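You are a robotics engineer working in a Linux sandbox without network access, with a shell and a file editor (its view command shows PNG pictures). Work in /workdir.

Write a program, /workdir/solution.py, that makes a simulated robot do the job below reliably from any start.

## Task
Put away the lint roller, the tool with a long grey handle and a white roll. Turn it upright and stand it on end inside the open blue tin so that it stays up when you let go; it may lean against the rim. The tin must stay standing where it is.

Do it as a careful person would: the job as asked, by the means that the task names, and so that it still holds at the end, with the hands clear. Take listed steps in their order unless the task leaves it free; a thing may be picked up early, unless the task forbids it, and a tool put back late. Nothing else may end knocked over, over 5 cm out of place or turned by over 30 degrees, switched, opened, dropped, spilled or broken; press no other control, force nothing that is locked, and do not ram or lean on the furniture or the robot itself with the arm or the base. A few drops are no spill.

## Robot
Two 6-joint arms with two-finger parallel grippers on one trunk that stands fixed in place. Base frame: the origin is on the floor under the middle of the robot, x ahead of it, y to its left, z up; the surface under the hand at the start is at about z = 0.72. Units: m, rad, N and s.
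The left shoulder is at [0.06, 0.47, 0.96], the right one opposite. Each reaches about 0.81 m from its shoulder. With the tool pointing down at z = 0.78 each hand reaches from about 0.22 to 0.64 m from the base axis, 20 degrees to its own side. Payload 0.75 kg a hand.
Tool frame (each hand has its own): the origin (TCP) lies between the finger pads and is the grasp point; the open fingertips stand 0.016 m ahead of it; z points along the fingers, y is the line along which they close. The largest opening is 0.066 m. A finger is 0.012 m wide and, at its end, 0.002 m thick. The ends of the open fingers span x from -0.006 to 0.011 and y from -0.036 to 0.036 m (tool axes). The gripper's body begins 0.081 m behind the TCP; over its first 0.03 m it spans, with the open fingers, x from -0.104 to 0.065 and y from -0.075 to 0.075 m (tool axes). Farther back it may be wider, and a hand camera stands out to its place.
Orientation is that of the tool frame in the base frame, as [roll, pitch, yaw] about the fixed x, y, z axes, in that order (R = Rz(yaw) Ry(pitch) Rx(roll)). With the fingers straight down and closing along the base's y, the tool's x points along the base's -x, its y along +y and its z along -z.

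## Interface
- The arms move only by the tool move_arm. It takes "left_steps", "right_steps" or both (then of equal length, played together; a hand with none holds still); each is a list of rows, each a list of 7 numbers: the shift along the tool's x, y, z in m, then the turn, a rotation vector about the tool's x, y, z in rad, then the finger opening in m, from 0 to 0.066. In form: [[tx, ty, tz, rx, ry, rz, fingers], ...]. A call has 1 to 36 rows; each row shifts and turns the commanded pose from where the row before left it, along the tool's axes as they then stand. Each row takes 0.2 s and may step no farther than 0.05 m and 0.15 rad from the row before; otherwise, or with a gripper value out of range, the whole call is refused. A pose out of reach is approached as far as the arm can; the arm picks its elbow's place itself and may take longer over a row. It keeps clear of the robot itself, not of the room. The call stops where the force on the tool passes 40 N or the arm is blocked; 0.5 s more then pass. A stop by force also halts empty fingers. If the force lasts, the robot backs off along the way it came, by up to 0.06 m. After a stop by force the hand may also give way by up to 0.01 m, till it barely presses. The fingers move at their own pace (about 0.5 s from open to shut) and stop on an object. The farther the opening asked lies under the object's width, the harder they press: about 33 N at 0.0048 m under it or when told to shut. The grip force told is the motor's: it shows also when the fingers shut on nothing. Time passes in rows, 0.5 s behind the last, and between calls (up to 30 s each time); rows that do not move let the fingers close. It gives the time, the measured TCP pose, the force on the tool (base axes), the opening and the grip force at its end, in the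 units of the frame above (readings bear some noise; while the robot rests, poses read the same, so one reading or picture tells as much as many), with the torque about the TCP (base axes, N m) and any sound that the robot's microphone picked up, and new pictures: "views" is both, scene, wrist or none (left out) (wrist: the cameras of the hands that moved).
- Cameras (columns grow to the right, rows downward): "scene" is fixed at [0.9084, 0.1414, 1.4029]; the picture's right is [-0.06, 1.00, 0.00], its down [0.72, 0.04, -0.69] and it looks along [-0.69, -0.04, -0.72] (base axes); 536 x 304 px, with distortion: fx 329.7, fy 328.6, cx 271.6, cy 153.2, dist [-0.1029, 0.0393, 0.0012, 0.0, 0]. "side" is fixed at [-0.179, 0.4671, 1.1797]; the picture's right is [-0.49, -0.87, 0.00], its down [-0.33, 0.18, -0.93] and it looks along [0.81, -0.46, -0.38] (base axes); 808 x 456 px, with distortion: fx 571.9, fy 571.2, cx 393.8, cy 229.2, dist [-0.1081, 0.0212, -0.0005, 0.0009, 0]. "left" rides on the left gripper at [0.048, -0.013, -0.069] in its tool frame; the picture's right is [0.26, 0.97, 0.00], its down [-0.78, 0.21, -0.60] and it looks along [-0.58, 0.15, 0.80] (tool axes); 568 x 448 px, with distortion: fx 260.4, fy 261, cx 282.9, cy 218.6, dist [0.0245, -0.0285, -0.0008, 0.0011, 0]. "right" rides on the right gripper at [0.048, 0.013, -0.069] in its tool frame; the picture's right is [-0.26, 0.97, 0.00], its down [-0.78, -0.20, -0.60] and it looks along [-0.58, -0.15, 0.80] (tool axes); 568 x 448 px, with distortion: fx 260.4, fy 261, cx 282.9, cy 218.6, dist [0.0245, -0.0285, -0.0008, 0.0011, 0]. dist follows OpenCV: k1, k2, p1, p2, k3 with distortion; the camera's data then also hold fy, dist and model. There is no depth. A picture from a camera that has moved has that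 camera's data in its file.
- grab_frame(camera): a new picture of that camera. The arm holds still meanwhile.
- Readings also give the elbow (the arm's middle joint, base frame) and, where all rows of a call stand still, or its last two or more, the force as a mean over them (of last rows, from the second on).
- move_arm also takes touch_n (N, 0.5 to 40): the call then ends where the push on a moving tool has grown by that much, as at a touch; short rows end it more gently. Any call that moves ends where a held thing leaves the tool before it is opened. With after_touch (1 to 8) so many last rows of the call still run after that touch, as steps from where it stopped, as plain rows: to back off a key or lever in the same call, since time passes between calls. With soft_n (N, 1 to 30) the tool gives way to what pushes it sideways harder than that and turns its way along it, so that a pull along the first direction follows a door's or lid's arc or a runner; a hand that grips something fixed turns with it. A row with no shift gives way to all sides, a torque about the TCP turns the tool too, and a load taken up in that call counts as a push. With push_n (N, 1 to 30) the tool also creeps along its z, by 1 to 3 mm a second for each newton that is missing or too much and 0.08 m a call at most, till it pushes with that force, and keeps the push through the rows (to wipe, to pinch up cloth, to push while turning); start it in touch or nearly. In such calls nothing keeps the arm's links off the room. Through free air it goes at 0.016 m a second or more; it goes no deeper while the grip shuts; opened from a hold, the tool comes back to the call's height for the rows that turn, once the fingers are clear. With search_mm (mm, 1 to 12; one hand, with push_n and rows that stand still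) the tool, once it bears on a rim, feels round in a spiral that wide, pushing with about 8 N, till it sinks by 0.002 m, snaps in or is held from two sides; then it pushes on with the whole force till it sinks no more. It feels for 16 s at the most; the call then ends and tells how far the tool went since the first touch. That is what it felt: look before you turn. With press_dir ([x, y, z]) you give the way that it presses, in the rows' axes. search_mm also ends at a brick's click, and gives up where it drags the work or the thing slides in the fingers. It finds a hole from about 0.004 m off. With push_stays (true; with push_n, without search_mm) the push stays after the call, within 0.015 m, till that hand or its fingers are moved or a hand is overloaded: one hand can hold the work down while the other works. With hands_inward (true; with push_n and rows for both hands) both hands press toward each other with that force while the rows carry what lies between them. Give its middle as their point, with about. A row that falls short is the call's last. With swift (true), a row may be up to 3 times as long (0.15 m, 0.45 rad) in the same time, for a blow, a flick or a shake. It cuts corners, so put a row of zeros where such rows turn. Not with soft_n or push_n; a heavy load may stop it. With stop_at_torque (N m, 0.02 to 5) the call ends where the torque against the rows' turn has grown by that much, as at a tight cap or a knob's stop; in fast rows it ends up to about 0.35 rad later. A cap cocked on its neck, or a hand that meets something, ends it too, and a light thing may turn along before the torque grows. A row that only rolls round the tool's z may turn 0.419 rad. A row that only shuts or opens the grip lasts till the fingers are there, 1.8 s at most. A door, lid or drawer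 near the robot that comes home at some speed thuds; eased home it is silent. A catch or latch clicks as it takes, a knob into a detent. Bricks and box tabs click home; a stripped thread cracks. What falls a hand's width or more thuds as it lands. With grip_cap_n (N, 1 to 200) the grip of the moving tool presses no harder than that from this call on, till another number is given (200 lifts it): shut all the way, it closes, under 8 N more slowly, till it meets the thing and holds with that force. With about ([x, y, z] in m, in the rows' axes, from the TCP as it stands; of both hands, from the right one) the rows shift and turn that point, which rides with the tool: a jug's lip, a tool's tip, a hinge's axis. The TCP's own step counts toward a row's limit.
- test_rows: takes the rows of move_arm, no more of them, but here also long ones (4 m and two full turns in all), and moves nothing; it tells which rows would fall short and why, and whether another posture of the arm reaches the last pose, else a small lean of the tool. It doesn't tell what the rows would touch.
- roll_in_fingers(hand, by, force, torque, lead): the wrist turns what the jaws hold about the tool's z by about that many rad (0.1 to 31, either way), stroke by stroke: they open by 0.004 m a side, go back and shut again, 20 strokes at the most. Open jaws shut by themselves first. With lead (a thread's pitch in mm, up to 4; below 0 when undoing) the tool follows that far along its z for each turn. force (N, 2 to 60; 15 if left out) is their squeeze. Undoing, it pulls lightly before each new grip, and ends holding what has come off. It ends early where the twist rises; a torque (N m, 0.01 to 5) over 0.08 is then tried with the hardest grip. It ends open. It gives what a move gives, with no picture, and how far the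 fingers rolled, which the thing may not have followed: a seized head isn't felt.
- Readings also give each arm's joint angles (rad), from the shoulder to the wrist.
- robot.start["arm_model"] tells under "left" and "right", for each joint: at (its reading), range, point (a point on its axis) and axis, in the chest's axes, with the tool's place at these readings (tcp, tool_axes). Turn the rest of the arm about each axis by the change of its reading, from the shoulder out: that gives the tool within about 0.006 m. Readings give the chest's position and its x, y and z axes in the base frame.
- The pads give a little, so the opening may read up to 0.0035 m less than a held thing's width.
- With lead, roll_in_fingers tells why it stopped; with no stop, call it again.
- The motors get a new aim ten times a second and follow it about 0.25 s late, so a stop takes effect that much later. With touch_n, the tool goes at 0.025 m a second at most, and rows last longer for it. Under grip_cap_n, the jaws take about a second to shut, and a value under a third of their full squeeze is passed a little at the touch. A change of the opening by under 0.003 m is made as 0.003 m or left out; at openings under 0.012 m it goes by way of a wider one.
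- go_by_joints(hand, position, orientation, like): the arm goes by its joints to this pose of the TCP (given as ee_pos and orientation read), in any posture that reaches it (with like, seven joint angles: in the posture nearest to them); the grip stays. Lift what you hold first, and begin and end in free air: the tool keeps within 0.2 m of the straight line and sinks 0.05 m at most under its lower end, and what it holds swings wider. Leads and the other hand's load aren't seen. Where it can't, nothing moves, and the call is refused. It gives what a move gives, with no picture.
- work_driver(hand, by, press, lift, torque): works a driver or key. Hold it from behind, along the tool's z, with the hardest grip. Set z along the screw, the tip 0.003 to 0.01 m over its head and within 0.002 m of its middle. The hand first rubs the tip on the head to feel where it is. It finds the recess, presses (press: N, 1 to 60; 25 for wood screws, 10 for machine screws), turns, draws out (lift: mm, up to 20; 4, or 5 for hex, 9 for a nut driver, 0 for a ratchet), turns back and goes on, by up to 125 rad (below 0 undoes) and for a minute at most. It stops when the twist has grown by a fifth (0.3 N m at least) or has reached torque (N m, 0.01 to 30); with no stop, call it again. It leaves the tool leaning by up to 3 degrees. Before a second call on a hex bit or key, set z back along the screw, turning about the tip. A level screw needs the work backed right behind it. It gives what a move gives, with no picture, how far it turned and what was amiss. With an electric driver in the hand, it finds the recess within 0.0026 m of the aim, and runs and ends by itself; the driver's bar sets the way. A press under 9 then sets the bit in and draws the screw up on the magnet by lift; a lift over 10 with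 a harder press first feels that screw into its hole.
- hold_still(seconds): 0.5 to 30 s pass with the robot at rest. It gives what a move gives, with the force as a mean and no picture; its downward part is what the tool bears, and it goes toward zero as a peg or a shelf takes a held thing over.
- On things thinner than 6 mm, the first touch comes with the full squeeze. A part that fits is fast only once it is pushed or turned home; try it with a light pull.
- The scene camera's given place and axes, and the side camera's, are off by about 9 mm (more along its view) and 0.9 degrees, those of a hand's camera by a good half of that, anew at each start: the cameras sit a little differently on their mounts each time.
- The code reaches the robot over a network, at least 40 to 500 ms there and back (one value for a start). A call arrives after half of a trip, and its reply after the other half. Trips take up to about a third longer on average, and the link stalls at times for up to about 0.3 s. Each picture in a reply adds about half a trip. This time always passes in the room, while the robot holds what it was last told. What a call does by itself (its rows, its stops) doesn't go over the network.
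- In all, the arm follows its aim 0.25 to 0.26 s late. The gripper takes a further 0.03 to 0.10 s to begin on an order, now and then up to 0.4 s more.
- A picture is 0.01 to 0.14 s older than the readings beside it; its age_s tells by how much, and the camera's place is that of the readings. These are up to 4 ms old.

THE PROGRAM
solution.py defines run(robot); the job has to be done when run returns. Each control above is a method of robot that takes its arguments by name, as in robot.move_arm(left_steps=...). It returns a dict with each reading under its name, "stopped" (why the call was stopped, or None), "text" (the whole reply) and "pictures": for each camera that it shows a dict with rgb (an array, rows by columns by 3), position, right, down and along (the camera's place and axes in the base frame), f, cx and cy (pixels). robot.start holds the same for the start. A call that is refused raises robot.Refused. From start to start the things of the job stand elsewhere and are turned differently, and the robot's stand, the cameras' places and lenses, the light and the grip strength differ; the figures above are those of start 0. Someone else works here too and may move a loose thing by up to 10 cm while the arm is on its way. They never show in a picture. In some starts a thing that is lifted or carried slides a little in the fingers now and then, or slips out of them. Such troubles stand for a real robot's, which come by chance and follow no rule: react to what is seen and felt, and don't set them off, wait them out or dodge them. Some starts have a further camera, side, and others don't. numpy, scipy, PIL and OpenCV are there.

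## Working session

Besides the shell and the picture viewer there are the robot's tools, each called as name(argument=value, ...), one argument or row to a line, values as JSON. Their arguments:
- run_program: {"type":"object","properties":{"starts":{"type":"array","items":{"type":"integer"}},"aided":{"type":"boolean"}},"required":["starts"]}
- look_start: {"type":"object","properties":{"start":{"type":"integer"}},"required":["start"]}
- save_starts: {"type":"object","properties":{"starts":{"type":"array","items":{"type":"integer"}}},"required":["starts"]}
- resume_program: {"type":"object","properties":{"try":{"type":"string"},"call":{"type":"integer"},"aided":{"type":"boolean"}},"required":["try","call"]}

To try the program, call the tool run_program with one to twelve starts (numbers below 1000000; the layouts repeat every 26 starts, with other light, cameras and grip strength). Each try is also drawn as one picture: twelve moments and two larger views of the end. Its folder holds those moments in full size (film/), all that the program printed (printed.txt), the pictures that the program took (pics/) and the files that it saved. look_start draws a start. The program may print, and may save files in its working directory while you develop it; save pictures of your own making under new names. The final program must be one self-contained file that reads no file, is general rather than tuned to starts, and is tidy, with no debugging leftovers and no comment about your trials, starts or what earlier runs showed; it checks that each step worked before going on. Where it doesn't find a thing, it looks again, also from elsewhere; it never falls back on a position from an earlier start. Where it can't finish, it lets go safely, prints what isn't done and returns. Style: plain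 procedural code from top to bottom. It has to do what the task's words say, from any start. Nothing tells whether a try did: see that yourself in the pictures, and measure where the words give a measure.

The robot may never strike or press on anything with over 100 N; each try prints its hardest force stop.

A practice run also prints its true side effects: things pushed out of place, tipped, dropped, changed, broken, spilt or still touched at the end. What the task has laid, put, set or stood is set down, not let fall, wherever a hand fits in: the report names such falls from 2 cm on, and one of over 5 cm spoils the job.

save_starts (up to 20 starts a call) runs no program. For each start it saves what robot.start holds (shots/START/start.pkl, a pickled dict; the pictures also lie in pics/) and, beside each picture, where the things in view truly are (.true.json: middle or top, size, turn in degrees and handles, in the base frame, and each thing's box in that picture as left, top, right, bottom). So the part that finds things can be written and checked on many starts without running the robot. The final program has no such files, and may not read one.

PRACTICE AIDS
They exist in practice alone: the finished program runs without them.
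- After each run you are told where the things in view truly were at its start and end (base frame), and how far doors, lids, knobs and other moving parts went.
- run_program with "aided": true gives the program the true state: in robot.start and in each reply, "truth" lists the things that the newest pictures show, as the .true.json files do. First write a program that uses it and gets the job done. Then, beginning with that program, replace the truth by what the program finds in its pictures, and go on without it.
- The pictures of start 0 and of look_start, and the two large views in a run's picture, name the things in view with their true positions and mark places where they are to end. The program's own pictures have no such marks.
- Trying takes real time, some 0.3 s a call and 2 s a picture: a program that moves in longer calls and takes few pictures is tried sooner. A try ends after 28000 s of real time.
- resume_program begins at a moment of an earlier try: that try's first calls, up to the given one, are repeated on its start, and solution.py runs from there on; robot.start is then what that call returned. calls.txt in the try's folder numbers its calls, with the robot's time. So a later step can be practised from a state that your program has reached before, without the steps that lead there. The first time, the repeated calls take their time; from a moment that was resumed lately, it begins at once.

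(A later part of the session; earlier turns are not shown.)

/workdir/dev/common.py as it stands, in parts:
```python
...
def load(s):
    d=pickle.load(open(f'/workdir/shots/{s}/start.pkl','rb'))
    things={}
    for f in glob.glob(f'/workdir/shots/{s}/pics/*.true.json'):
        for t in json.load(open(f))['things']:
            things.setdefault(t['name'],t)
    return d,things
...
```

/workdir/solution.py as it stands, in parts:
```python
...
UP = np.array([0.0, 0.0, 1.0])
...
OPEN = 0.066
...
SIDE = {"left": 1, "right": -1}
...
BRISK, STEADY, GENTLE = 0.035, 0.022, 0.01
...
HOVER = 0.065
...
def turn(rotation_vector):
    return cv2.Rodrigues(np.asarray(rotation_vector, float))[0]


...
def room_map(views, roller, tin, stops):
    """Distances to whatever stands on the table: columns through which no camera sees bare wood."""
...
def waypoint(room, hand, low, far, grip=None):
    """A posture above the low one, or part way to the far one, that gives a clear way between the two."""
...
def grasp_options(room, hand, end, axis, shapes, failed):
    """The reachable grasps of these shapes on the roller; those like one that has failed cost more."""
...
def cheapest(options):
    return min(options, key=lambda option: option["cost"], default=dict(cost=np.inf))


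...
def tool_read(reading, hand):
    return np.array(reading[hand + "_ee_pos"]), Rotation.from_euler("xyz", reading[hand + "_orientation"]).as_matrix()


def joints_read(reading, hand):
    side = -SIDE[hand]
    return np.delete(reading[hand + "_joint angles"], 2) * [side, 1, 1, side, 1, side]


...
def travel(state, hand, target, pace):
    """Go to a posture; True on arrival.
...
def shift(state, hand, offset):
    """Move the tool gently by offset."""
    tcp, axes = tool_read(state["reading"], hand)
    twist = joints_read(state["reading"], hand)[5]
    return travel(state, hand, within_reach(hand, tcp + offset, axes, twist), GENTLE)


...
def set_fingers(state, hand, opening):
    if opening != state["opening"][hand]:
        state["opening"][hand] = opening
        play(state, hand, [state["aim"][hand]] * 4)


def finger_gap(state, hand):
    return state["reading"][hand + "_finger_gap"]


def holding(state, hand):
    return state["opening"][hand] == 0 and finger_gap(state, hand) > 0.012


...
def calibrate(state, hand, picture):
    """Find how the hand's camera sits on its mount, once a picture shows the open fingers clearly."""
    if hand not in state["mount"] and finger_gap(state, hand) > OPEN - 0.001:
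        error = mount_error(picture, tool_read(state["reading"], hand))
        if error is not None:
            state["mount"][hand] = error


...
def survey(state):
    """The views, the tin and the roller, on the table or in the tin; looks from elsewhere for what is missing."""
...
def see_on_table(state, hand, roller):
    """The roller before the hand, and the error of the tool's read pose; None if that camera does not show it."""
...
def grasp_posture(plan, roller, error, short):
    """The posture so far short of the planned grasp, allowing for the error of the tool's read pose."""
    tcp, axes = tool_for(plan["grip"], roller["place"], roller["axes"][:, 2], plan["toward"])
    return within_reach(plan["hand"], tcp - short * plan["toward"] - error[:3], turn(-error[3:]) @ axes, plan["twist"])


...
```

View /workdir/runs/035_start88/film.png

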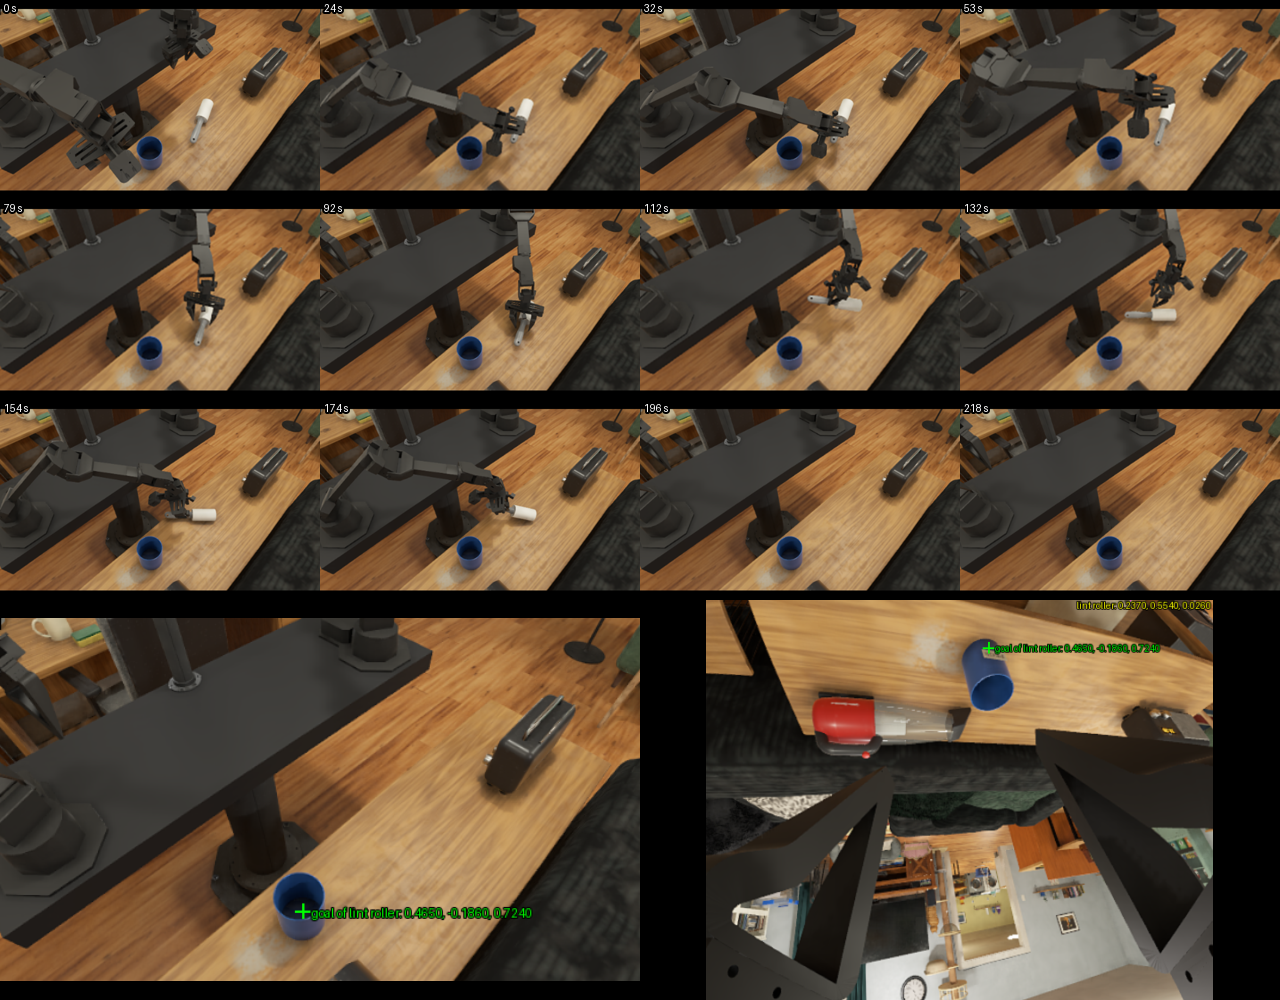

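```bash
cd /workdir && cat > dev/t_grasps.py <<'E'
import glob,re,numpy as np,sys
def nums(s): return np.array([float(x) for x in re.findall(r'-?\d+\.?\d*(?:e-?\d+)?',s)])
rows=[]
for f in sorted(glob.glob('runs/0*/trace.txt')):
    plan=None; cur=None; tilt=None
    for l in open(f):
        l=l.replace('np.float64','').replace('array','')
        m=re.search(r'^plan .* (left|right) shape (\[.*?\]) side (\S+)',l)
        if m: plan=(m[1][0],nums(m[2]),float(m[3])); cur=None
        t=re.search(r'tilt (\S+)',l)
        if ' lying ' in l and t: tilt=t[1]
        m=re.search(r'fingers \w+ 0 (\S+) (\S+)',l)
        if m and plan:
            cur=dict(run=f[5:-10],plan=plan,gap=float(m[1]),F=float(m[2]),tilt=tilt,ev=[]); rows.append(cur)
        if cur is None: continue
        g=re.search(r' held .* grip (\(.*?) end-foot (\[.*?\])',l)
        if g and len(cur['ev'])<4:
            G=nums(g[1]); st=-G[:3]@G[3:]; p=G[:3]+st*G[3:]
            cur['ev'].append('%.0f/%.0f(%.0f,%.0f)h%.0f'%(np.degrees(-np.arcsin(G[5])),1000*st,1000*p[0],1000*p[2],nums(g[2])[2])+('t'+t[1] if t else ''))
        if 'left the tool' in l: cur['ev'].append('LOST'+re.search(r'row \d+',l)[0][3:])
rows.sort(key=lambda r:(r['plan'][1][2],r['plan'][1][0],round(r['plan'][1][1]),r['F']))
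for r in rows: print(r['run'].ljust(14),r['plan'][0],'%3.0f %3.0f %2d s%3d'%(1000*r['plan'][1][0],*r['plan'][1][1:],r['plan'][2]),'gap %.1f F %.0f t%s'%(1000*r['gap'],r['F'],r['tilt']),*r['ev'])
E
python dev/t_grasps.py > /tmp/g.txt; wc -l /tmp/g.txt; cut -c1-150 /tmp/g.txt
```

```text
148 /tmp/g.txt
034_start2     l  70 -38 -1 s  0 gap 49.9 F 33 t0 -37/65(3,-4)h82t0 -40/66(-0,1)h90t4 -40/67(-1,1)h51t3
019_start2012  l  70 -20 -1 s  0 gap 50.5 F 29 t54 -22/81(-0,-0)h79t54 -22/62(-0,-1)h89t64 -21/60(-0,-0)h52t65
011_start26    l  70   0 -1 s  0 gap 48.1 F 33 t36 -1/68(1,-8)h89t36 3/50(-1,-10)h86t32 3/52(-1,-10)h52t32
035_start88    l 132 -20 -1 s 10 gap 21.7 F 26 t18 -7/130(-1,6)h45t25 -6/133(-1,7)h93t24 -0/134(0,5)h37t31
033_start3     l 132   0 -1 s  0 gap 19.6 F 28 t90 1/120(-0,-9)h58t95 1/119(-0,-6)h89t38 1/122(-0,-5)h51t37
033_start21    l 132  20 -1 s 20 gap 21.4 F 29 t90 20/189(5,15)h3t92 19/194(4,14)h61t92 24/192(4,7)h82t72 25/191(4,7)h48t72
033_start0     l 132  20 -1 s  0 gap 20.3 F 32 t90 21/128(-2,-4)h61t90 22/130(-1,-1)h89t9 21/130(-1,-1)h53t9
033_start2     l 132  20 -1 s  0 gap 20.8 F 33 t90 15/127(-1,-4)h63t87 15/122(-0,1)h85t7 14/124(0,1)h61t7
033_start8     l 132  20 -1 s  0 gap 19.5 F 33 t90 19/127(1,4)h64t91 18/132(-1,-3)h106t14 18/133(-1,-5)h61t14
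013_start1031  l 140 -20 -1 s 10 gap 25.1 F 22 t0 8/140(1,3)h22t28 29/142(4,7)h39t49 30/142(4,6)h99t49 56/149(13,9)h57t77
009_start17    l 140 -20 -1 s 10 gap 24.5 F 27 t0 4/137(1,3)h27t22 4/137(1,4)h88t22 9/133(1,10)h80t28 8/134(1,10)h50t28
009_start12    l 140 -20 -1 s-10 gap 24.3 F 32 t0 -14/134(-2,7)h64t9 2/137(0,1)h67t31 2/137(-0,2)h51t32
011_start36    l 140 -20 -1 s 10 gap 22.3 F 33 t36 -4/144(-1,15)h29t62 LOST 6
011_start34    l 140   0 -1 s  0 gap 17.7 F 25 t72 -0/138(0,-3)h89t72 -0/136(0,-3)h93t72 1/135(0,-2)h49t72
029_start17    l 195 -20 -1 s 30 gap 28.2 F 27 t144 -11/192(-2,12)h55t145 10/200(3,16)h18t148 19/200(5,14)h26t139
034_start0     l  70 -20  1 s  0 gap 48.9 F 32 t18 2/71(-0,4)h53t30 4/80(0,3)h87t43 4/82(1,1)h49t43
015_start1026  l 132 -20  1 s-10 gap 22.9 F 12 t0 6/140(-0,5)h22t28 47/145(-4,3)h16t68 47/145(-3,3)h76t68 54/137(-6,4)h96t76
019_start2014  l 132 -20  1 s-10 gap 22.7 F 25 t0 -6/130(2,15)h33t15 31/150(-10,17)h14t52 31/151(-7,11)h78t53
035_start12    l 132 -20  1 s  0 gap 21.0 F 32 t0 -23/132(0,1)h84t1 -16/132(-2,-7)h82t16 -16/133(-2,-6)h48t16
031_start22    l 132 -20  1 s-40 gap 17.8 F 34 t54 -23/123(1,3)h85t55 -21/140(3,7)h79t94 -21/143(2,6)h48t94
015_start1031  l 132   0  1 s 10 gap 21.2 F 10 t0 9/134(-0,1)h72t7 11/116(2,-11)h179t91 11/116(2,-13)h131t90 7/116(2,-14)h80t86
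029_start1031  l 132   0  1 s 10 gap 23.2 F 22 t0 6/136(-0,5)h81t5 9/119(1,-7)h184t92 9/120(1,-8)h132t90 9/120(1,-8)h82t90
029_start7     l 132   0  1 s 10 gap 20.2 F 25 t0 5/135(0,-4)h85t2 2/124(7,-15)h174t88 2/125(7,-16)h133t90 3/125(6,-16)h83t91
029_start17    l 132   0  1 s 10 gap 22.2 F 27 t0 LOST 11
035_start17    l 132   0  1 s 10 gap 22.2 F 28 t0 -1/136(-1,0)h93t0 3/119(0,-2)h176t93 3/117(0,-3)h131t98 3/117(0,-3)h80t99
034_start8     l 132   0  1 s-10 gap 21.1 F 32 t0 1/135(1,-1)h84t1 -0/135(0,6)h165t89 -0/135(0,6)h137t90 -0/135(0,6)h86t90
019_start2019  l 132   0  1 s 10 gap 20.7 F 33 t0 3/131(-0,-2)h83t1 4/118(1,-21)h175t90 3/118(1,-23)h134t90 3/118(1,-23)h83t90
033_start8     l 132   0  1 s-10 gap 21.1 F 33 t0 -0/135(0,1)h86t0 -1/131(0,9)h158t90 -1/130(0,13)h101t90 -1/130(0,14)h41t90
029_start8     l 132   0  1 s-10 gap 20.8 F 33 t0 -3/134(0,7)h86t0 -1/135(-0,6)h164t96 -1/134(-0,6)h137t93 -1/134(0,6)h89t93
035_start2     l 132   0  1 s  0 gap 20.5 F 33 t0 0/130(-0,2)h86t0 2/130(-1,4)h163t90 1/130(-1,4)h134t89 1/131(-1,4)h131t93
015_start1015  l 132   8  1 s 10 gap 23.4 F 10 t0 52/135(6,-5)h18t39 64/130(6,-3)h67t51 60/134(8,-4)h94t55 67/129(37,-8)h44t55
019_start2003  l 132   8  1 s  0 gap 20.2 F 26 t0 10/141(0,0)h157t91 10/141(-0,2)h136t90 10/141(-0,4)h83t90 10/142(-0,7)h29t89
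029_start16    l 132   8  1 s 10 gap 20.1 F 27 t54 9/135(-0,3)h86t54 4/142(-0,5)h159t86 4/142(-0,5)h137t90 4/143(-1,7)h87t90
026_start84    l 132   8  1 s  0 gap 20.5 F 28 t0 11/132(1,-3)h83t1 70/156(-2,0)h217t152 76/151(19,-5)h97t65 76/150(18,-5)h32t65
029_start84    l 132   8  1 s  0 gap 20.0 F 28 t0 25/133(0,-1)h47t16 24/136(-2,4)h158t88 24/137(-2,5)h134t90 23/137(-2,6)h81t89
029_start21    l 132   8  1 s  0 gap 20.4 F 29 t0 7/132(0,-2)h89t1 7/131(-0,3)h163t94 8/130(0,2)h132t93 8/130(0,1)h81t93
035_start84    l 132   8  1 s  0 gap 20.0 F 29 t0 11/130(1,-5)h83t4 11/135(0,-1)h153t89 10/135(-0,2)h130t89 10/136(-1,3)h76t90
033_start19    l 132   8  1 s  0 gap 20.9 F 33 t0 8/132(0,-2)h87t1 8/127(0,-2)h171t89 8/126(0,-2)h138t90 8/128(-0,1)h84t90
019_start2026  l 132   8  1 s 10 gap 21.1 F 33 t0 9/136(-3,11)h83t1 9/139(0,7)h168t89 9/136(1,11)h137t89 8/137(2,11)h87t89
032_start8     l 132   8  1 s  0 gap 20.2 F 33 t36 9/135(1,-4)h85t36 8/134(-0,5)h159t90 8/133(-1,8)h104t90 8/132(-1,9)h40t89
035_start22    l 132   8  1 s-20 gap 20.9 F 33 t0 7/130(0,-2)h85t0 7/135(0,2)h156t89 7/135(-0,5)h134t90 7/135(-0,4)h84t90
015_start1015  l 132  16  1 s  0 gap 21.3 F 10 t18 50/139(11,-9)h21t39 59/136(13,-8)h64t48 63/135(11,-6)h84t49 63/137(11,-6)h45t49
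015_start1035  l 132  16  1 s  0 gap 21.9 F 10 t0 30/126(4,-7)h57t16 31/128(4,-7)h91t15 31/129(4,-8)h50t15
015_start1023  l 132  16  1 s  0 gap 21.1 F 10 t0 16/137(0,-1)h78t2 22/141(0,-1)h159t96 22/141(-0,1)h133t89 22/140(0,-1)h83t89
015_start1015  l 132  16  1 s  0 gap 19.0 F 10 t36 34/138(3,-4)h50t46 30/139(-3,6)h165t89 30/139(-3,5)h131t91 29/140(-3,6)h82t93
015_start1035  l 132  16  1 s  0 gap 20.6 F 10 t0 42/134(4,-4)h26t27 43/135(4,-4)h88t27 62/131(9,-5)h56t47 62/132(8,-4)h45t47
015_start1035  l 132  16  1 s 10 gap 22.7 F 10 t0 47/131(5,-5)h27t29 48/130(6,-5)h89t30 48/130(4,-4)h90t34 47/130(4,-4)h52t34
019_start2006  l 132  16  1 s 10 gap 21.6 F 24 t0 17/136(-1,4)h84t1 16/132(-1,2)h174t90 16/131(-1,3)h137t90 16/132(-1,2)h88t90
033_start3     l 132  16  1 s  0 gap 19.3 F 28 t36 38/131(-0,-0)h33t50 39/131(-2,2)h90t50 38/131(-1,1)h163t90 38/131(-1,1)h135t91
026_start84    l 132  16  1 s  0 gap 21.5 F 29 t0 17/139(0,-1)h95t1 16/134(-1,6)h173t89 16/134(-1,7)h138t90 16/134(-2,7)h88t90
033_start21    l 132  16  1 s  0 gap 17.8 F 29 t72 35/131(4,-6)h42t79 35/133(5,-7)h90t79 36/130(5,-6)h54t79
033_start21    l 132  16  1 s 10 gap 15.8 F 29 t72 12/135(1,-6)h88t72 14/135(0,1)h158t91 14/134(0,0)h133t90 14/134(0,1)h77t90
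033_start21    l 132  16  1 s  0 gap 20.4 F 29 t0 15/134(1,-4)h89t1 18/135(1,-1)h149t93 17/132(2,-4)h103t90 18/131(2,-6)h41t91
034_start21    l 132  16  1 s  0 gap 20.4 F 29 t0 21/132(0,-1)h71t7 25/137(1,-3)h139t98 22/132(1,-3)h168t92 22/131(2,-4)h133t93
019_start2002  l 132  16  1 s-10 gap 22.2 F 32 t0 14/128(-0,-0)h89t0 23/132(0,0)h163t99 23/129(0,1)h134t89 23/132(1,-0)h83t89
035_start9     l 132  16  1 s  0 gap 20.5 F 33 t0 13/140(1,-4)h85t1 13/140(1,-6)h161t90 13/141(1,-7)h132t90 13/142(2,-8)h79t89
019_start2011  l 132  16  1 s  0 gap 20.2 F 33 t0 13/135(1,-6)h86t0 15/138(0,-2)h155t90 15/139(-0,0)h124t89 15/141(0,-0)h68t89
032_start0     l 132  16  1 s-10 gap 21.8 F 33 t0 17/134(0,-1)h84t2 19/134(-0,1)h155t91 18/133(-0,1)h104t90 18/132(-0,3)h41t89
033_start0     l 132  16  1 s-10 gap 20.5 F 33 t0 15/133(1,-4)h87t1 20/130(2,-5)h159t96 21/129(3,-6)h105t91 21/129(3,-6)h39t90
034_start19    l 132  16  1 s-10 gap 20.3 F 33 t162 32/132(1,-2)h38t154 31/130(1,-2)h94t154 35/131(-0,0)h140t90 35/130(-0,0)h112t91
015_start28    l 132  26  1 s-10 gap 22.6 F 10 t0 62/134(9,-5)h23t35 67/137(10,-4)h78t40 67/139(5,-2)h161t99 68/139(3,-1)h131t95
019_start2005  l 132  26  1 s 10 gap 22.9 F 22 t0 27/130(-1,3)h74t2 29/128(-3,5)h173t93 29/128(-3,5)h136t90 29/128(-3,5)h87t90
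035_start23    l 132  26  1 s  0 gap 20.6 F 22 t0 26/134(1,-1)h86t0 28/128(2,-3)h171t93 29/128(2,-4)h135t90 28/129(2,-4)h82t89
019_start2014  r 132  26  1 s  0 gap 24.6 F 25 t18 26/132(3,-7)h157t88 27/133(4,-8)h135t89 26/121(3,-5)h96t89 26/129(4,-7)h36t90
019_start2004  l 132  26  1 s-10 gap 22.6 F 26 t0 28/132(-1,1)h88t0 27/129(-3,6)h164t89 27/129(-4,7)h131t89 27/130(-4,8)h78t90
035_start88    r 132  26  1 s  0 gap 20.5 F 26 t36 47/138(-10,9)h25t68 LOST 11
029_start17    l 132  26  1 s  0 gap 21.8 F 27 t162 29/122(1,-1)h90t161 31/116(0,-1)h172t88 31/116(-0,0)h134t90 31/116(-0,1)h136t90
034_start3     l 132  26  1 s 20 gap 19.4 F 28 t18 29/134(2,-4)h79t19 30/132(1,-2)h167t92 29/133(1,-2)h160t90 30/132(1,-2)h135t91
032_start3     l 132  26  1 s 10 gap 23.6 F 28 t0 26/130(-1,2)h73t2 27/127(-0,1)h152t91 27/128(-0,0)h100t90 27/127(-0,1)h40t90
033_start3     l 132  26  1 s 10 gap 21.6 F 28 t18 26/130(1,-2)h79t18 27/128(1,-2)h155t92 27/130(1,-2)h99t89 27/132(2,-3)h38t90
029_start18    l 132  26  1 s  0 gap 23.0 F 28 t0 28/123(0,-0)h88t1 29/125(-2,3)h163t91 29/126(-2,4)h135t90 29/127(-4,7)h82t90
029_start13    l 132  26  1 s  0 gap 22.4 F 29 t0 37/127(2,-3)h62t12 39/126(3,-3)h163t91 39/126(4,-4)h133t89 39/128(4,-5)h79t89
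019_start2007  l 132  26  1 s  0 gap 22.3 F 31 t0 23/115(1,-3)h82t0 25/133(-4,11)h145t92 25/133(-4,11)h135t90 25/133(-5,12)h83t90
029_start14    l 132  26  1 s  0 gap 23.4 F 33 t0 39/130(-2,3)h58t13 40/132(-2,3)h143t91 40/133(-0,1)h164t90 40/133(0,0)h138t90
034_start2     l 132  26  1 s  0 gap 21.3 F 33 t0 26/134(1,-2)h84t1 28/130(-1,2)h168t92 28/129(-2,3)h126t89 28/128(-3,5)h62t88
035_start5     l 132  26  1 s  0 gap 23.8 F 33 t0 20/134(1,-4)h90t0 24/132(-4,10)h165t93 24/132(-5,10)h136t90 24/133(-4,9)h83t90
033_start0     l 132  26  1 s  0 gap 22.6 F 33 t18 47/137(-2,2)h36t27 47/135(-2,2)h97t27 46/134(-1,2)h167t89 47/133(-1,1)h136t90
033_start2     l 132  26  1 s-10 gap 22.4 F 33 t0 26/130(-2,3)h86t0 26/134(-1,2)h147t90 26/134(-0,1)h100t89 26/134(-0,1)h39t89
031_start22    l 132  26  1 s  0 gap 18.8 F 33 t90 25/137(2,-4)h83t90 25/131(0,-1)h162t91 24/131(-0,1)h129t90 24/131(-0,1)h75t89
034_start0     l 132  26  1 s  0 gap 22.9 F 33 t36 50/136(2,-1)h31t41 56/140(1,-0)h78t40 54/136(1,-0)h168t90 54/134(0,0)h135t93
033_start2     l 132  26  1 s  0 gap 22.6 F 33 t0 24/135(2,-4)h88t1 29/125(-1,1)h173t94 29/125(-1,2)h132t89 29/126(-2,3)h79t90
033_start8     l 132  26  1 s  0 gap 22.7 F 33 t18 23/132(1,-3)h90t18 24/131(-1,2)h166t91 24/130(-2,4)h133t90 24/132(-2,4)h83t90
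035_start25    l 132  26  1 s 20 gap 22.1 F 33 t0 24/139(-3,6)h82t0 27/133(-2,4)h169t93 27/133(-1,3)h131t89 27/133(-0,2)h76t89
032_start2     l 132  26  1 s-10 gap 22.1 F 33 t0 26/130(-1,3)h85t0 26/133(-0,1)h148t90 26/134(-0,1)h100t89 26/133(-0,1)h40t90
033_start19    l 132  26  1 s  0 gap 23.0 F 33 t0 34/129(1,-2)h71t9 LOST 8
034_start19    r 132  26  1 s-20 gap 20.3 F 33 t0 LOST 14
032_start19    l 132  26  1 s  0 gap 22.9 F 33 t0 28/129(1,-3)h83t3 35/125(2,-3)h157t97 35/126(2,-3)h102t90 34/127(1,-2)h40t90
035_start19    l 132  26  1 s  0 gap 21.8 F 33 t0 36/129(3,-5)h62t12 45/126(3,-4)h186t101 46/126(4,-4)h162t94 47/126(4,-4)h135t93
013_start1026  l 140 -20  1 s-10 gap 24.1 F 23 t0 3/148(-0,7)h23t25 9/149(-0,2)h73t31 29/144(-2,4)h56t53 29/143(-2,4)h49t54
009_start12    l 140 -20  1 s-10 gap 24.0 F 32 t0 LOST 11
011_start38    l 140 -20  1 s-10 gap 24.0 F 33 t0 -22/141(2,4)h85t0 -16/140(-0,-1)h81t23 -16/139(-0,-1)h50t23
010_start7     l 140   0  1 s 10 gap 21.6 F 25 t0 21/131(5,-13)h52t24 22/132(7,-16)h165t95 23/128(11,-16)h136t94 23/131(10,-16)h81t92
009_start8     l 140   0  1 s-10 gap 22.7 F 33 t0 -1/146(-0,1)h84t0 -0/146(-0,2)h165t93 -0/147(-0,6)h138t93 -0/146(0,5)h133t89
013_start1010  l 140   0  1 s-30 gap 24.8 F 33 t0 -1/151(0,7)h90t1 0/147(-0,6)h170t92 0/147(-0,7)h137t91 0/147(-0,6)h88t91
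011_start31    l 140   8  1 s  0 gap 21.7 F 26 t0 15/143(0,-2)h66t9 31/149(3,-7)h166t99 29/144(1,-3)h138t84 24/138(-3,7)h91t86
010_start20    l 140   8  1 s  0 gap 21.9 F 32 t0 5/137(-0,2)h92t0 8/142(-1,6)h164t93 8/139(-1,4)h140t90 9/141(-0,2)h88t89
013_start1015  l 140   8  1 s  0 gap 21.8 F 33 t0 10/141(0,-1)h95t1 6/146(-2,16)h161t86 6/147(-1,14)h137t90 6/148(-0,9)h87t90
013_start1039  l 140   8  1 s 20 gap 22.6 F 33 t0 7/148(-0,-3)h89t0 9/142(-1,8)h169t94 9/140(-0,4)h134t93 9/141(-1,6)h80t92
009_start1     l 140   8  1 s  0 gap 22.0 F 33 t0 9/139(-0,-1)h90t0 6/150(-0,6)h153t86 6/150(0,5)h133t89 6/151(0,7)h79t89
011_start32    l 140   8  1 s-10 gap 22.7 F 33 t0 7/157(-0,4)h84t0 38/146(-5,6)h196t122 39/150(-2,4)h129t91 39/150(-1,3)h133t90
013_start1023  l 140   8  1 s  0 gap 20.7 F 33 t36 6/144(1,-5)h84t37 6/147(-1,5)h163t93 6/146(-1,4)h133t92 6/146(-0,1)h81t92
013_start36    r 140   8  1 s 10 gap 17.0 F 33 t54 7/131(-0,2)h81t63 6/147(-0,5)h155t90 6/147(0,4)h140t90 7/147(0,3)h89t90
010_start22    l 140   8  1 s-20 gap 23.2 F 33 t0 4/131(-0,5)h92t1 8/143(-1,9)h159t96 8/141(-1,8)h137t89 8/141(-1,6)h86t90
009_start2     l 140   8  1 s  0 gap 21.6 F 34 t0 7/140(-0,1)h85t0 9/138(-1,3)h165t91 8/137(-1,4)h133t89 8/138(-1,6)h81t90
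010_start21    l 140  16  1 s  0 gap 21.6 F 29 t0 17/139(0,-2)h83t3 25/135(-1,2)h170t101 26/132(1,-1)h133t95 25/132(1,-3)h82t95
011_start30    l 140  16  1 s 10 gap 22.3 F 32 t0 17/139(-1,3)h85t0 16/133(-2,7)h174t90 16/132(-3,10)h135t90 16/130(-3,11)h86t91
010_start9     l 140  16  1 s  0 gap 22.3 F 33 t0 15/171(-1,1)h76t0 14/160(3,-12)h171t88 14/150(3,-12)h139t89 14/151(3,-13)h85t90
013_start1035  l 140  16  1 s  0 gap 17.5 F 33 t54 13/140(1,-4)h92t54 15/139(2,-7)h164t92 15/138(2,-7)h136t92 16/139(2,-7)h83t92
010_start11    l 140  16  1 s  0 gap 21.5 F 33 t0 17/135(-0,0)h87t0 14/148(2,-8)h150t87 14/148(2,-8)h133t89 14/149(2,-8)h81t90
013_start1031  l 140  26  1 s  0 gap 21.7 F 21 t0 56/135(-8,6)h22t26 LOST 11
011_start23    l 140  26  1 s  0 gap 21.6 F 23 t0 26/141(1,-1)h86t0 27/135(1,-1)h170t91 27/135(1,-2)h137t90 27/137(0,-1)h85t90
011_start24    l 140  26  1 s  0 gap 17.9 F 24 t54 27/139(-0,-1)h77t54 25/145(5,-8)h155t87 24/145(5,-4)h135t87 24/145(6,-5)h83t91
011_start34    l 140  26  1 s  0 gap 16.4 F 25 t72 23/135(2,-5)h88t79 24/137(1,-2)h162t90 24/137(2,-4)h135t90 24/136(1,-3)h84t90
011_start31    l 140  26  1 s-10 gap 22.0 F 26 t18 LOST 10
013_start31    l 140  26  1 s  0 gap 21.8 F 26 t0 26/129(2,-4)h83t5 28/142(-4,9)h151t92 28/141(-4,8)h134t89 28/142(-4,7)h82t90
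011_start31    l 140  26  1 s  0 gap 20.8 F 26 t0 22/132(3,-8)h90t1 24/140(4,-12)h85t12 24/138(4,-12)h51t12
009_start17    l 140  26  1 s  0 gap 21.8 F 27 t18 29/126(-1,3)h87t18 30/126(-1,1)h163t90 30/125(-3,5)h134t90 30/125(-2,4)h132t90
010_start18    l 140  26  1 s  0 gap 22.6 F 28 t0 35/131(-3,4)h68t9 39/132(-6,7)h163t93 39/132(-7,9)h134t89 39/134(-8,10)h82t89
010_start13    l 140  26  1 s 30 gap 17.9 F 29 t126 26/141(-2,4)h88t125 27/137(-1,3)h166t88 27/136(-1,2)h134t90 27/138(-1,3)h81t91
011_start29    l 140  26  1 s 10 gap 22.4 F 32 t0 25/131(2,-4)h85t1 27/136(0,-1)h165t93 27/136(1,-2)h137t90 27/135(2,-3)h86t90
013_start1027  l 140  26  1 s  0 gap 18.8 F 33 t36 25/134(1,-2)h82t37 27/133(2,-5)h163t92 27/133(3,-6)h135t90 27/134(2,-4)h83t90
011_start36    r 140  26  1 s 30 gap 22.0 F 33 t0 LOST 11
011_start14    l 140  26  1 s  0 gap 22.9 F 33 t0 25/135(-1,2)h92t1 28/130(0,1)h172t94 28/129(1,0)h135t90 28/130(-0,2)h85t90
009_start25    l 140  26  1 s  0 gap 17.6 F 33 t54 23/143(-0,-1)h84t55 26/139(3,-5)h166t91 26/138(3,-4)h129t89 25/138(2,-3)h74t90
010_start14    l 140  26  1 s 10 gap 22.6 F 33 t0 34/140(-1,3)h71t9 33/137(-3,6)h170t89 33/136(-4,7)h137t90 33/137(-4,8)h91t91
013_start1024  r 140  26  1 s 30 gap 22.0 F 33 t0 23/140(-3,7)h91t0 25/149(-5,12)h160t91 24/148(-7,17)h138t91 24/148(-7,17)h88t92
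010_start14    l 140  26  1 s  0 gap 23.7 F 33 t0 20/141(-1,1)h108t1 LOST 10
011_start26    l 140  26  1 s  0 gap 18.6 F 33 t36 28/131(2,-2)h83t37 27/137(1,-1)h157t90 27/137(1,-1)h130t89 28/138(1,-1)h75t89
010_start19    l 140  26  1 s  0 gap 21.5 F 33 t0 50/129(-2,2)h28t25 50/128(-3,2)h91t25 52/139(-2,2)h155t96 53/138(-2,2)h136t93
013_start1033  l 140  26  1 s  0 gap 21.5 F 34 t0 22/137(1,-3)h84t1 25/132(2,-4)h173t93 26/132(2,-5)h131t90 26/133(2,-5)h79t89
010_start15    l 140  26  1 s-10 gap 22.0 F 34 t0 25/142(-1,2)h88t0 24/139(1,-2)h169t89 24/139(2,-4)h131t90 24/135(3,-7)h86t89
015_start1035  l 141   8  1 s-10 gap 22.4 F 10 t18 16/138(-0,-0)h66t21 19/136(1,-3)h166t96 20/136(2,-4)h132t93 19/137(1,-3)h74t92
032_start21    l 141  16  1 s  0 gap 18.5 F 29 t54 16/140(-0,1)h85t54 16/137(-1,5)h152t91 15/140(-0,2)h96t90 16/135(0,0)h47t90
019_start2023  l 141  16  1 s  0 gap 20.9 F 33 t18 23/142(1,0)h52t23 27/141(-2,5)h168t100 28/141(-1,3)h132t97 28/140(0,1)h78t95
019_start2012  r 141  26  1 s  0 gap 15.2 F 29 t72 28/141(2,-3)h83t91 23/144(1,-3)h168t93 23/146(2,-4)h137t89 22/146(1,-2)h87t89
035_start12    r 141  26  1 s  0 gap 22.0 F 32 t18 27/142(-0,0)h90t16 27/140(-2,3)h162t89 26/141(-2,5)h133t90 26/143(-2,4)h81t90
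010_start16    l 155  16  1 s  0 gap 24.5 F 27 t18 21/159(-1,2)h78t18 17/162(-0,2)h167t87 17/163(-1,3)h133t90 17/163(-1,3)h132t89
011_start36    r 155  16  1 s 30 gap 22.9 F 33 t18 15/150(-1,5)h71t34 36/168(-3,5)h172t98 36/164(-2,4)h138t89 36/164(-3,4)h136t90
015_start1026  r 155  26  1 s  0 gap 24.4 F 11 t18 32/151(1,-2)h72t15 32/155(2,-4)h156t90 32/155(3,-6)h133t90 32/155(4,-6)h83t91
013_start1026  r 155  26  1 s  0 gap 24.4 F 25 t18 27/159(2,-3)h72t18 27/158(3,-6)h165t90 27/158(3,-6)h138t91 27/159(4,-7)h88t90
009_start12    r 155  26  1 s  0 gap 24.5 F 33 t18 27/159(3,-5)h72t15 30/156(1,-2)h171t92 30/156(1,-1)h131t90 30/158(0,-0)h71t89
011_start38    r 155  26  1 s  0 gap 23.8 F 33 t18 25/156(2,-4)h76t15 22/156(1,-2)h164t89 22/155(1,-2)h136t91 23/156(2,-3)h84t92
011_start28    l 155  26  1 s-10 gap 26.0 F 33 t0 48/155(6,-5)h44t20 47/158(-1,0)h160t89 48/152(-3,2)h130t90 48/145(-4,3)h76t90
035_start88    r 180  26  1 s 20 gap 29.5 F 26 t0 LOST 14
035_start36    r 180  26  1 s 20 gap 29.1 F 33 t0 49/180(1,-1)h19t27 56/178(0,-0)h55t34 54/189(0,-1)h156t86 54/190(1,-1)h134t90
029_start36    r 180  26  1 s 20 gap 27.9 F 34 t0 51/176(-1,1)h17t27 65/209(-1,1)h26t41 68/187(-3,1)h195t93 71/186(3,-2)h142t93
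034_start3     l 195  50  1 s 40 gap 24.5 F 28 t0 LOST 9
034_start19    l 195  50  1 s 20 gap 29.3 F 33 t0 LOST 6
```

```bash
cd /workdir && cat > dev/exp.py <<'E'


# ================= experiment: how weak may the grip get before the roller sags
import json as _json
def _truth(rep): return next((t for t in rep.get('truth') or [] if t['name'] == 'lint roller'), None)
def run(robot):
    start = robot.start
    state = dict(robot=robot, reading=start, mount={}, stops=0, opening={hand: OPEN for hand in SIDE},
                 aim={hand: joints_read(start, hand) for hand in SIDE}, fixed=['scene', 'side'])
    for hand in SIDE: calibrate(state, hand, start["pictures"][hand])
    views, tin, roller = survey(state); room = room_map(views, roller, tin, 0)
    state['fixed'] = ['scene']
    rng = np.random.default_rng(int(abs(start['left_ee_pos'][0]) * 1e4) + _SEED)
    shapes = [(st, np.radians(sl), 1) for st in _STATIONS for sl in _SLANTS]
    out = []; hand = 'left'
    for k in rng.permutation(len(shapes)):
        end, axis = roller['place'], roller['axes'][:, 2]
        plan = cheapest(grasp_options(room, hand, end, axis, [shapes[k]], []))
        if plan['cost'] > 12: continue
        plan['roller'] = roller
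        error = np.zeros(6) if not out else error
        if not out: travel(state, hand, waypoint(room, hand, grasp_posture(plan, roller, error, HOVER), joints_read(state['reading'], hand)), BRISK)
        for short in ([HOVER] if not out else []) + [0.03, 0.003]:
            travel(state, hand, grasp_posture(plan, roller, error, short), STEADY if short > .01 else GENTLE)
            roller, error = see_on_table(state, hand, roller)
            if not roller: print('lost sight'); return
            set_fingers(state, hand, plan['opening'])
        set_fingers(state, hand, plan['width'] + 0.008)
        travel(state, hand, grasp_posture(plan, roller, error, 0), GENTLE)
        tcp, axes = tool_read(state['reading'], hand); tcp = tcp + error[:3]; axes = turn(error[3:]) @ axes
        e, a = (roller['place'] - tcp) @ axes, roller['axes'][:, 2] @ axes
        st = (np.array([0.003, 0, -0.004]) - e) @ a; p = e + st * a
        t0 = _truth(state['reading'])
        set_fingers(state, hand, 0)
        low = joints_read(state['reading'], hand); z0 = tool_read(state['reading'], hand)[0][2]
        rec = dict(plan=[shapes[k][0], np.degrees(shapes[k][1]), np.degrees(plan['sideways'])], st=st, depth=-p[2], slant=np.degrees(-np.arcsin(a[2])), yawerr=np.degrees(a[1]),
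                   spin=t0 and t0['tilt'], gap=finger_gap(state, hand), steps=[])
        shift(state, hand, 0.03 * UP)
        for cap in (200, 22, 17, 13, 10, 8, 6, 4.5, 3):
            if cap < 200: state['reading'] = robot.move_arm(left_steps=[[0, 0, 0, 0, 0, 0, 0]] * 3, grip_cap_n=cap)
            t = _truth(state['reading'])
            drop = t and tool_read(state['reading'], hand)[0][2] - z0 - (t['centre'][2] - 0.7455)
            rec['steps'].append([state['reading']['left_grip_force'], drop, t and t['tilt'], finger_gap(state, hand)])
            if not holding(state, hand) or not t or abs(t['tilt'] - rec['steps'][0][2]) > 5 or drop > 0.0075: break
        out.append(rec); _json.dump(out, open('exp.json', 'w'))
        travel(state, hand, low, GENTLE)
        state['opening'][hand] = 0.052
        state['reading'] = robot.move_arm(left_steps=[[0, 0, 0, 0, 0, 0, 0.052]] * 3, grip_cap_n=200)
        shift(state, hand, 0.03 * UP)
        t = _truth(state['reading'])
        if t and t0: roller = dict(roller, place=roller['place'] + (np.array(t['centre']) - t0['centre']) * [1, 1, 0])
    print(len(out), 'grasps', t0)
_SEED, _STATIONS, _SLANTS = 0, (0.124, 0.131, 0.137, 0.143, 0.15), (0, 13, 26)
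E
cat parts/*.py dev/exp.py > solution.py
```

```text
(no output)
```

run_program(
  starts=[19,14],
  aided=true,
)

```text
start 19: the program ran to its end; ended at 377 s after 301 calls; force stops 0; side effects: none; picture: runs/036_start19/film.png
truly, at the start (base frame, m): lint roller middle [0.433, 0.098, 0.746], turned -7.0 degrees; tin pegs top [0.531, -0.021, 0.724], turned -81.0 degrees; pegs tin middle [0.531, -0.021, 0.775], turned -81.0 degrees; radio tuning knob middle [0.541, 0.399, 0.776], turned to 0.0 degrees (shut 0.0, open 270.0); hand vacuum power button middle [0.615, -0.393, 0.872], slid to -0.0 (shut 0.0, open 0.002); hand vacuum middle [0.613, -0.312, 0.796], turned -88.0 degrees; radio middle [0.589, 0.499, 0.816], turned -88.0 degrees
truly, at the end (base frame, m): lint roller middle [0.468, 0.067, 0.746], turned -4.0 degrees; tin pegs top [0.531, -0.021, 0.724], turned -81.0 degrees; pegs tin middle [0.531, -0.021, 0.775], turned -81.0 degrees; radio tuning knob middle [0.541, 0.399, 0.776], turned to 0.0 degrees (shut 0.0, open 270.0); radio volume knob middle [0.539, 0.446, 0.776], turned to 0.0 degrees (shut 0.0, open 270.0)
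truly, parts that move: radio tuning knob turns from 0 (shut) to 270 (open) degrees: 0 at the start, 0 to 0 on the way, 0 at the end; hand vacuum power button slides from 0 (shut) to 2 (open) mm: -0 at the start, -0 to -0 on the way, -0 at the end; radio volume knob turns from 0 (shut) to 270 (open) degrees: 0 at the start, 0 to 0 on the way, 0 at the end
15 grasps {'name': 'lint roller', 'centre': [0.469, 0.067, 0.746], 'size': [0.217, 0.051, 0.051], 'yaw': -4.0, 'tilt': 0, 'foot_top_z': [0.72, 0.771], 'handles': [[0.413, 0.071, 0.746]]}

start 14: the program ran to its end; ended at 389 s after 317 calls; force stops 0; side effects: none; picture: runs/036_start14/film.png
truly, at the start (base frame, m): lint roller middle [0.473, 0.271, 0.746], turned 50.0 degrees; tin pegs top [0.53, 0.015, 0.724], turned -159.0 degrees; radio tuning knob middle [0.549, 0.451, 0.776], turned to 0.0 degrees (shut 0.0, open 270.0); radio volume knob middle [0.547, 0.498, 0.776], turned to 0.0 degrees (shut 0.0, open 270.0); radio middle [0.596, 0.552, 0.816], turned -87.0 degrees; pegs tin middle [0.53, 0.015, 0.775], turned -159.0 degrees
truly, at the end (base frame, m): lint roller middle [0.537, 0.241, 0.746], turned 45.0 degrees; tin pegs top [0.53, 0.015, 0.724], turned -159.0 degrees; pegs tin middle [0.53, 0.015, 0.775], turned -159.0 degrees; radio tuning knob middle [0.549, 0.451, 0.776], turned to 0.0 degrees (shut 0.0, open 270.0); radio volume knob middle [0.547, 0.498, 0.776], turned to 0.0 degrees (shut 0.0, open 270.0); radio middle [0.596, 0.552, 0.816], turned -87.0 degrees
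truly, parts that move: radio tuning knob turns from 0 (shut) to 270 (open) degrees: 0 at the start, 0 to 0 on the way, 0 at the end; radio volume knob turns from 0 (shut) to 270 (open) degrees: 0 at the start, 0 to 0 on the way, 0 at the end
15 grasps {'name': 'lint roller', 'centre': [0.533, 0.244, 0.746], 'size': [0.217, 0.051, 0.051], 'yaw': 47.0, 'tilt': 18, 'foot_top_z': [0.713, 0.778], 'handles': [[0.494, 0.203, 0.746]]}
```

```bash
cd /workdir && cat > dev/t_exp.py <<'E'
import json,glob,sys,numpy as np
for f in sorted(sum([glob.glob('runs/%s_*/exp.json'%a) for a in sys.argv[1:]],[])):
    print(f)
    for r in sorted(json.load(open(f)),key=lambda r:(round(r['plan'][1]),r['st'])):
        print('  sl %3.0f side %3.0f st %.0f (%.0f) depth %4.1f yaw %4.1f spin %3s gap %.1f |'%(r['plan'][1],r['plan'][2],1000*r['st'],1000*r['plan'][0],1000*r['depth'],r['yawerr'],r['spin'],1000*r['gap']),' '.join('%.0f:%.0f/%s'%(s[0],1000*(s[1] or 0),s[2]) for s in r['steps']))
E
python dev/t_exp.py 036
```

```text
runs/036_start14/exp.json
  sl   0 side   0 st 123 (124) depth  1.1 yaw -0.2 spin  18 gap 22.6 | 33:-0/17 20:-0/17 16:-0/17 14:-0/17 10:1/24
  sl   0 side   0 st 133 (131) depth  3.0 yaw  0.1 spin   0 gap 20.8 | 33:-0/1 20:-0/1 17:-0/1 14:-0/1 10:6/13
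  sl   0 side   0 st 137 (137) depth  2.8 yaw -0.2 spin   0 gap 21.6 | 33:-0/0 20:-0/1 17:7/14
  sl   0 side   0 st 143 (143) depth  2.6 yaw  0.2 spin   0 gap 22.9 | 33:-0/1 20:9/13
  sl   0 side   0 st 150 (150) depth  2.7 yaw -0.1 spin   0 gap 23.9 | 33:-0/0 20:11/13
  sl  13 side   0 st 124 (124) depth  3.5 yaw -0.1 spin   0 gap 22.6 | 33:-0/0 20:0/1 16:0/1 12:1/17
  sl  13 side   0 st 130 (131) depth  3.0 yaw  0.1 spin   0 gap 20.3 | 33:0/0 20:-0/0 17:-0/0 13:-1/0 10:-0/0 11:-0/0 7:-0/0 7:-0/0 3:3/16
  sl  13 side   0 st 137 (137) depth  4.4 yaw  0.2 spin   0 gap 20.5 | 33:-0/0 20:-0/1 17:4/7
  sl  13 side   0 st 143 (143) depth  3.6 yaw  0.3 spin   0 gap 21.6 | 33:0/0 21:7/12
  sl  13 side   0 st 149 (150) depth  4.0 yaw -0.2 spin   0 gap 22.6 | 33:-1/0 20:8/13
  sl  26 side   0 st 122 (124) depth  1.6 yaw -0.2 spin  18 gap 26.5 | 33:-1/18 21:-0/17 17:-0/17 14:-0/17 10:-1/22 10:-1/22 7:-1/23 7:-1/23 4:-1/23
  sl  26 side   0 st 131 (131) depth  3.8 yaw -0.0 spin   0 gap 22.4 | 33:-3/3 20:-3/3 16:-3/3 13:-3/3 10:-3/3 10:-3/3 7:-3/4 6:-3/5 3:-1/17
  sl  26 side   0 st 137 (137) depth  1.6 yaw -0.1 spin  18 gap 21.8 | 33:-0/17 21:0/17 17:0/17 14:2/21 10:3/22 11:3/22 7:3/22 6:3/22 4:3/21
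  sl  26 side   0 st 143 (143) depth  1.3 yaw -0.3 spin  18 gap 21.8 | 33:-0/18 20:1/17 17:0/17 13:2/17 10:3/21 10:3/21 7:3/20 7:3/20 4:4/21
  sl  26 side   0 st 149 (150) depth  2.0 yaw -0.2 spin   0 gap 22.9 | 33:-0/0 21:-0/0 16:0/0 13:0/0 10:2/3 10:2/3 8:3/6
runs/036_start19/exp.json
  sl   0 side  10 st 125 (124) depth  2.5 yaw  0.1 spin   0 gap 22.4 | 33:-1/0 20:-0/1 16:-0/1 13:-0/14
  sl   0 side   0 st 130 (131) depth  2.4 yaw -0.1 spin   0 gap 20.5 | 33:-0/0 20:0/1 16:0/1 14:1/4 10:3/6
  sl   0 side   0 st 136 (137) depth  1.0 yaw -0.3 spin   0 gap 21.7 | 33:-1/0 20:6/12
  sl   0 side  10 st 143 (143) depth  1.4 yaw  0.2 spin   0 gap 23.1 | 33:-1/1 19:-0/1 17:7/10
  sl   0 side   0 st 147 (150) depth  1.6 yaw -0.2 spin   0 gap 24.2 | 33:8/9
  sl  13 side   0 st 123 (124) depth  2.3 yaw  0.1 spin   0 gap 23.7 | 33:-0/0 20:0/0 17:0/1 12:0/16
  sl  13 side   0 st 132 (131) depth  3.8 yaw -0.1 spin   0 gap 20.3 | 33:-0/0 20:-0/1 17:-0/2 14:1/3 10:2/6
  sl  13 side   0 st 138 (137) depth  5.5 yaw -0.3 spin   0 gap 21.1 | 34:3/6 20:5/8 17:5/8 14:5/9 10:6/10 10:6/10 7:6/10 7:6/10 4:6/10
  sl  13 side   0 st 141 (143) depth  0.7 yaw  0.4 spin   0 gap 22.4 | 33:-0/0 20:0/1 17:0/1 14:2/5 10:3/6
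  sl  13 side   0 st 150 (150) depth  1.4 yaw  0.0 spin   0 gap 23.7 | 33:9/8
  sl  26 side   0 st 124 (124) depth  3.1 yaw -0.2 spin   0 gap 24.8 | 33:-1/0 20:-0/9
  sl  26 side   0 st 129 (131) depth  2.6 yaw -0.0 spin   0 gap 23.0 | 33:0/3 20:1/14
  sl  26 side   0 st 136 (137) depth  1.9 yaw  0.0 spin   0 gap 21.1 | 33:-1/5 20:-2/5 17:-2/5 13:-2/5 10:-2/5 10:-2/5 7:-2/5 7:-2/5 4:1/14
  sl  26 side   0 st 144 (143) depth  2.1 yaw  0.0 spin   0 gap 22.4 | 33:-0/0 21:-1/0 17:-0/0 14:0/1 11:1/2 10:1/2 7:7/13
  sl  26 side   0 st 149 (150) depth  2.3 yaw -0.1 spin   0 gap 23.3 | 33:0/1 21:4/5 17:5/6 14:4/6 11:6/8
```

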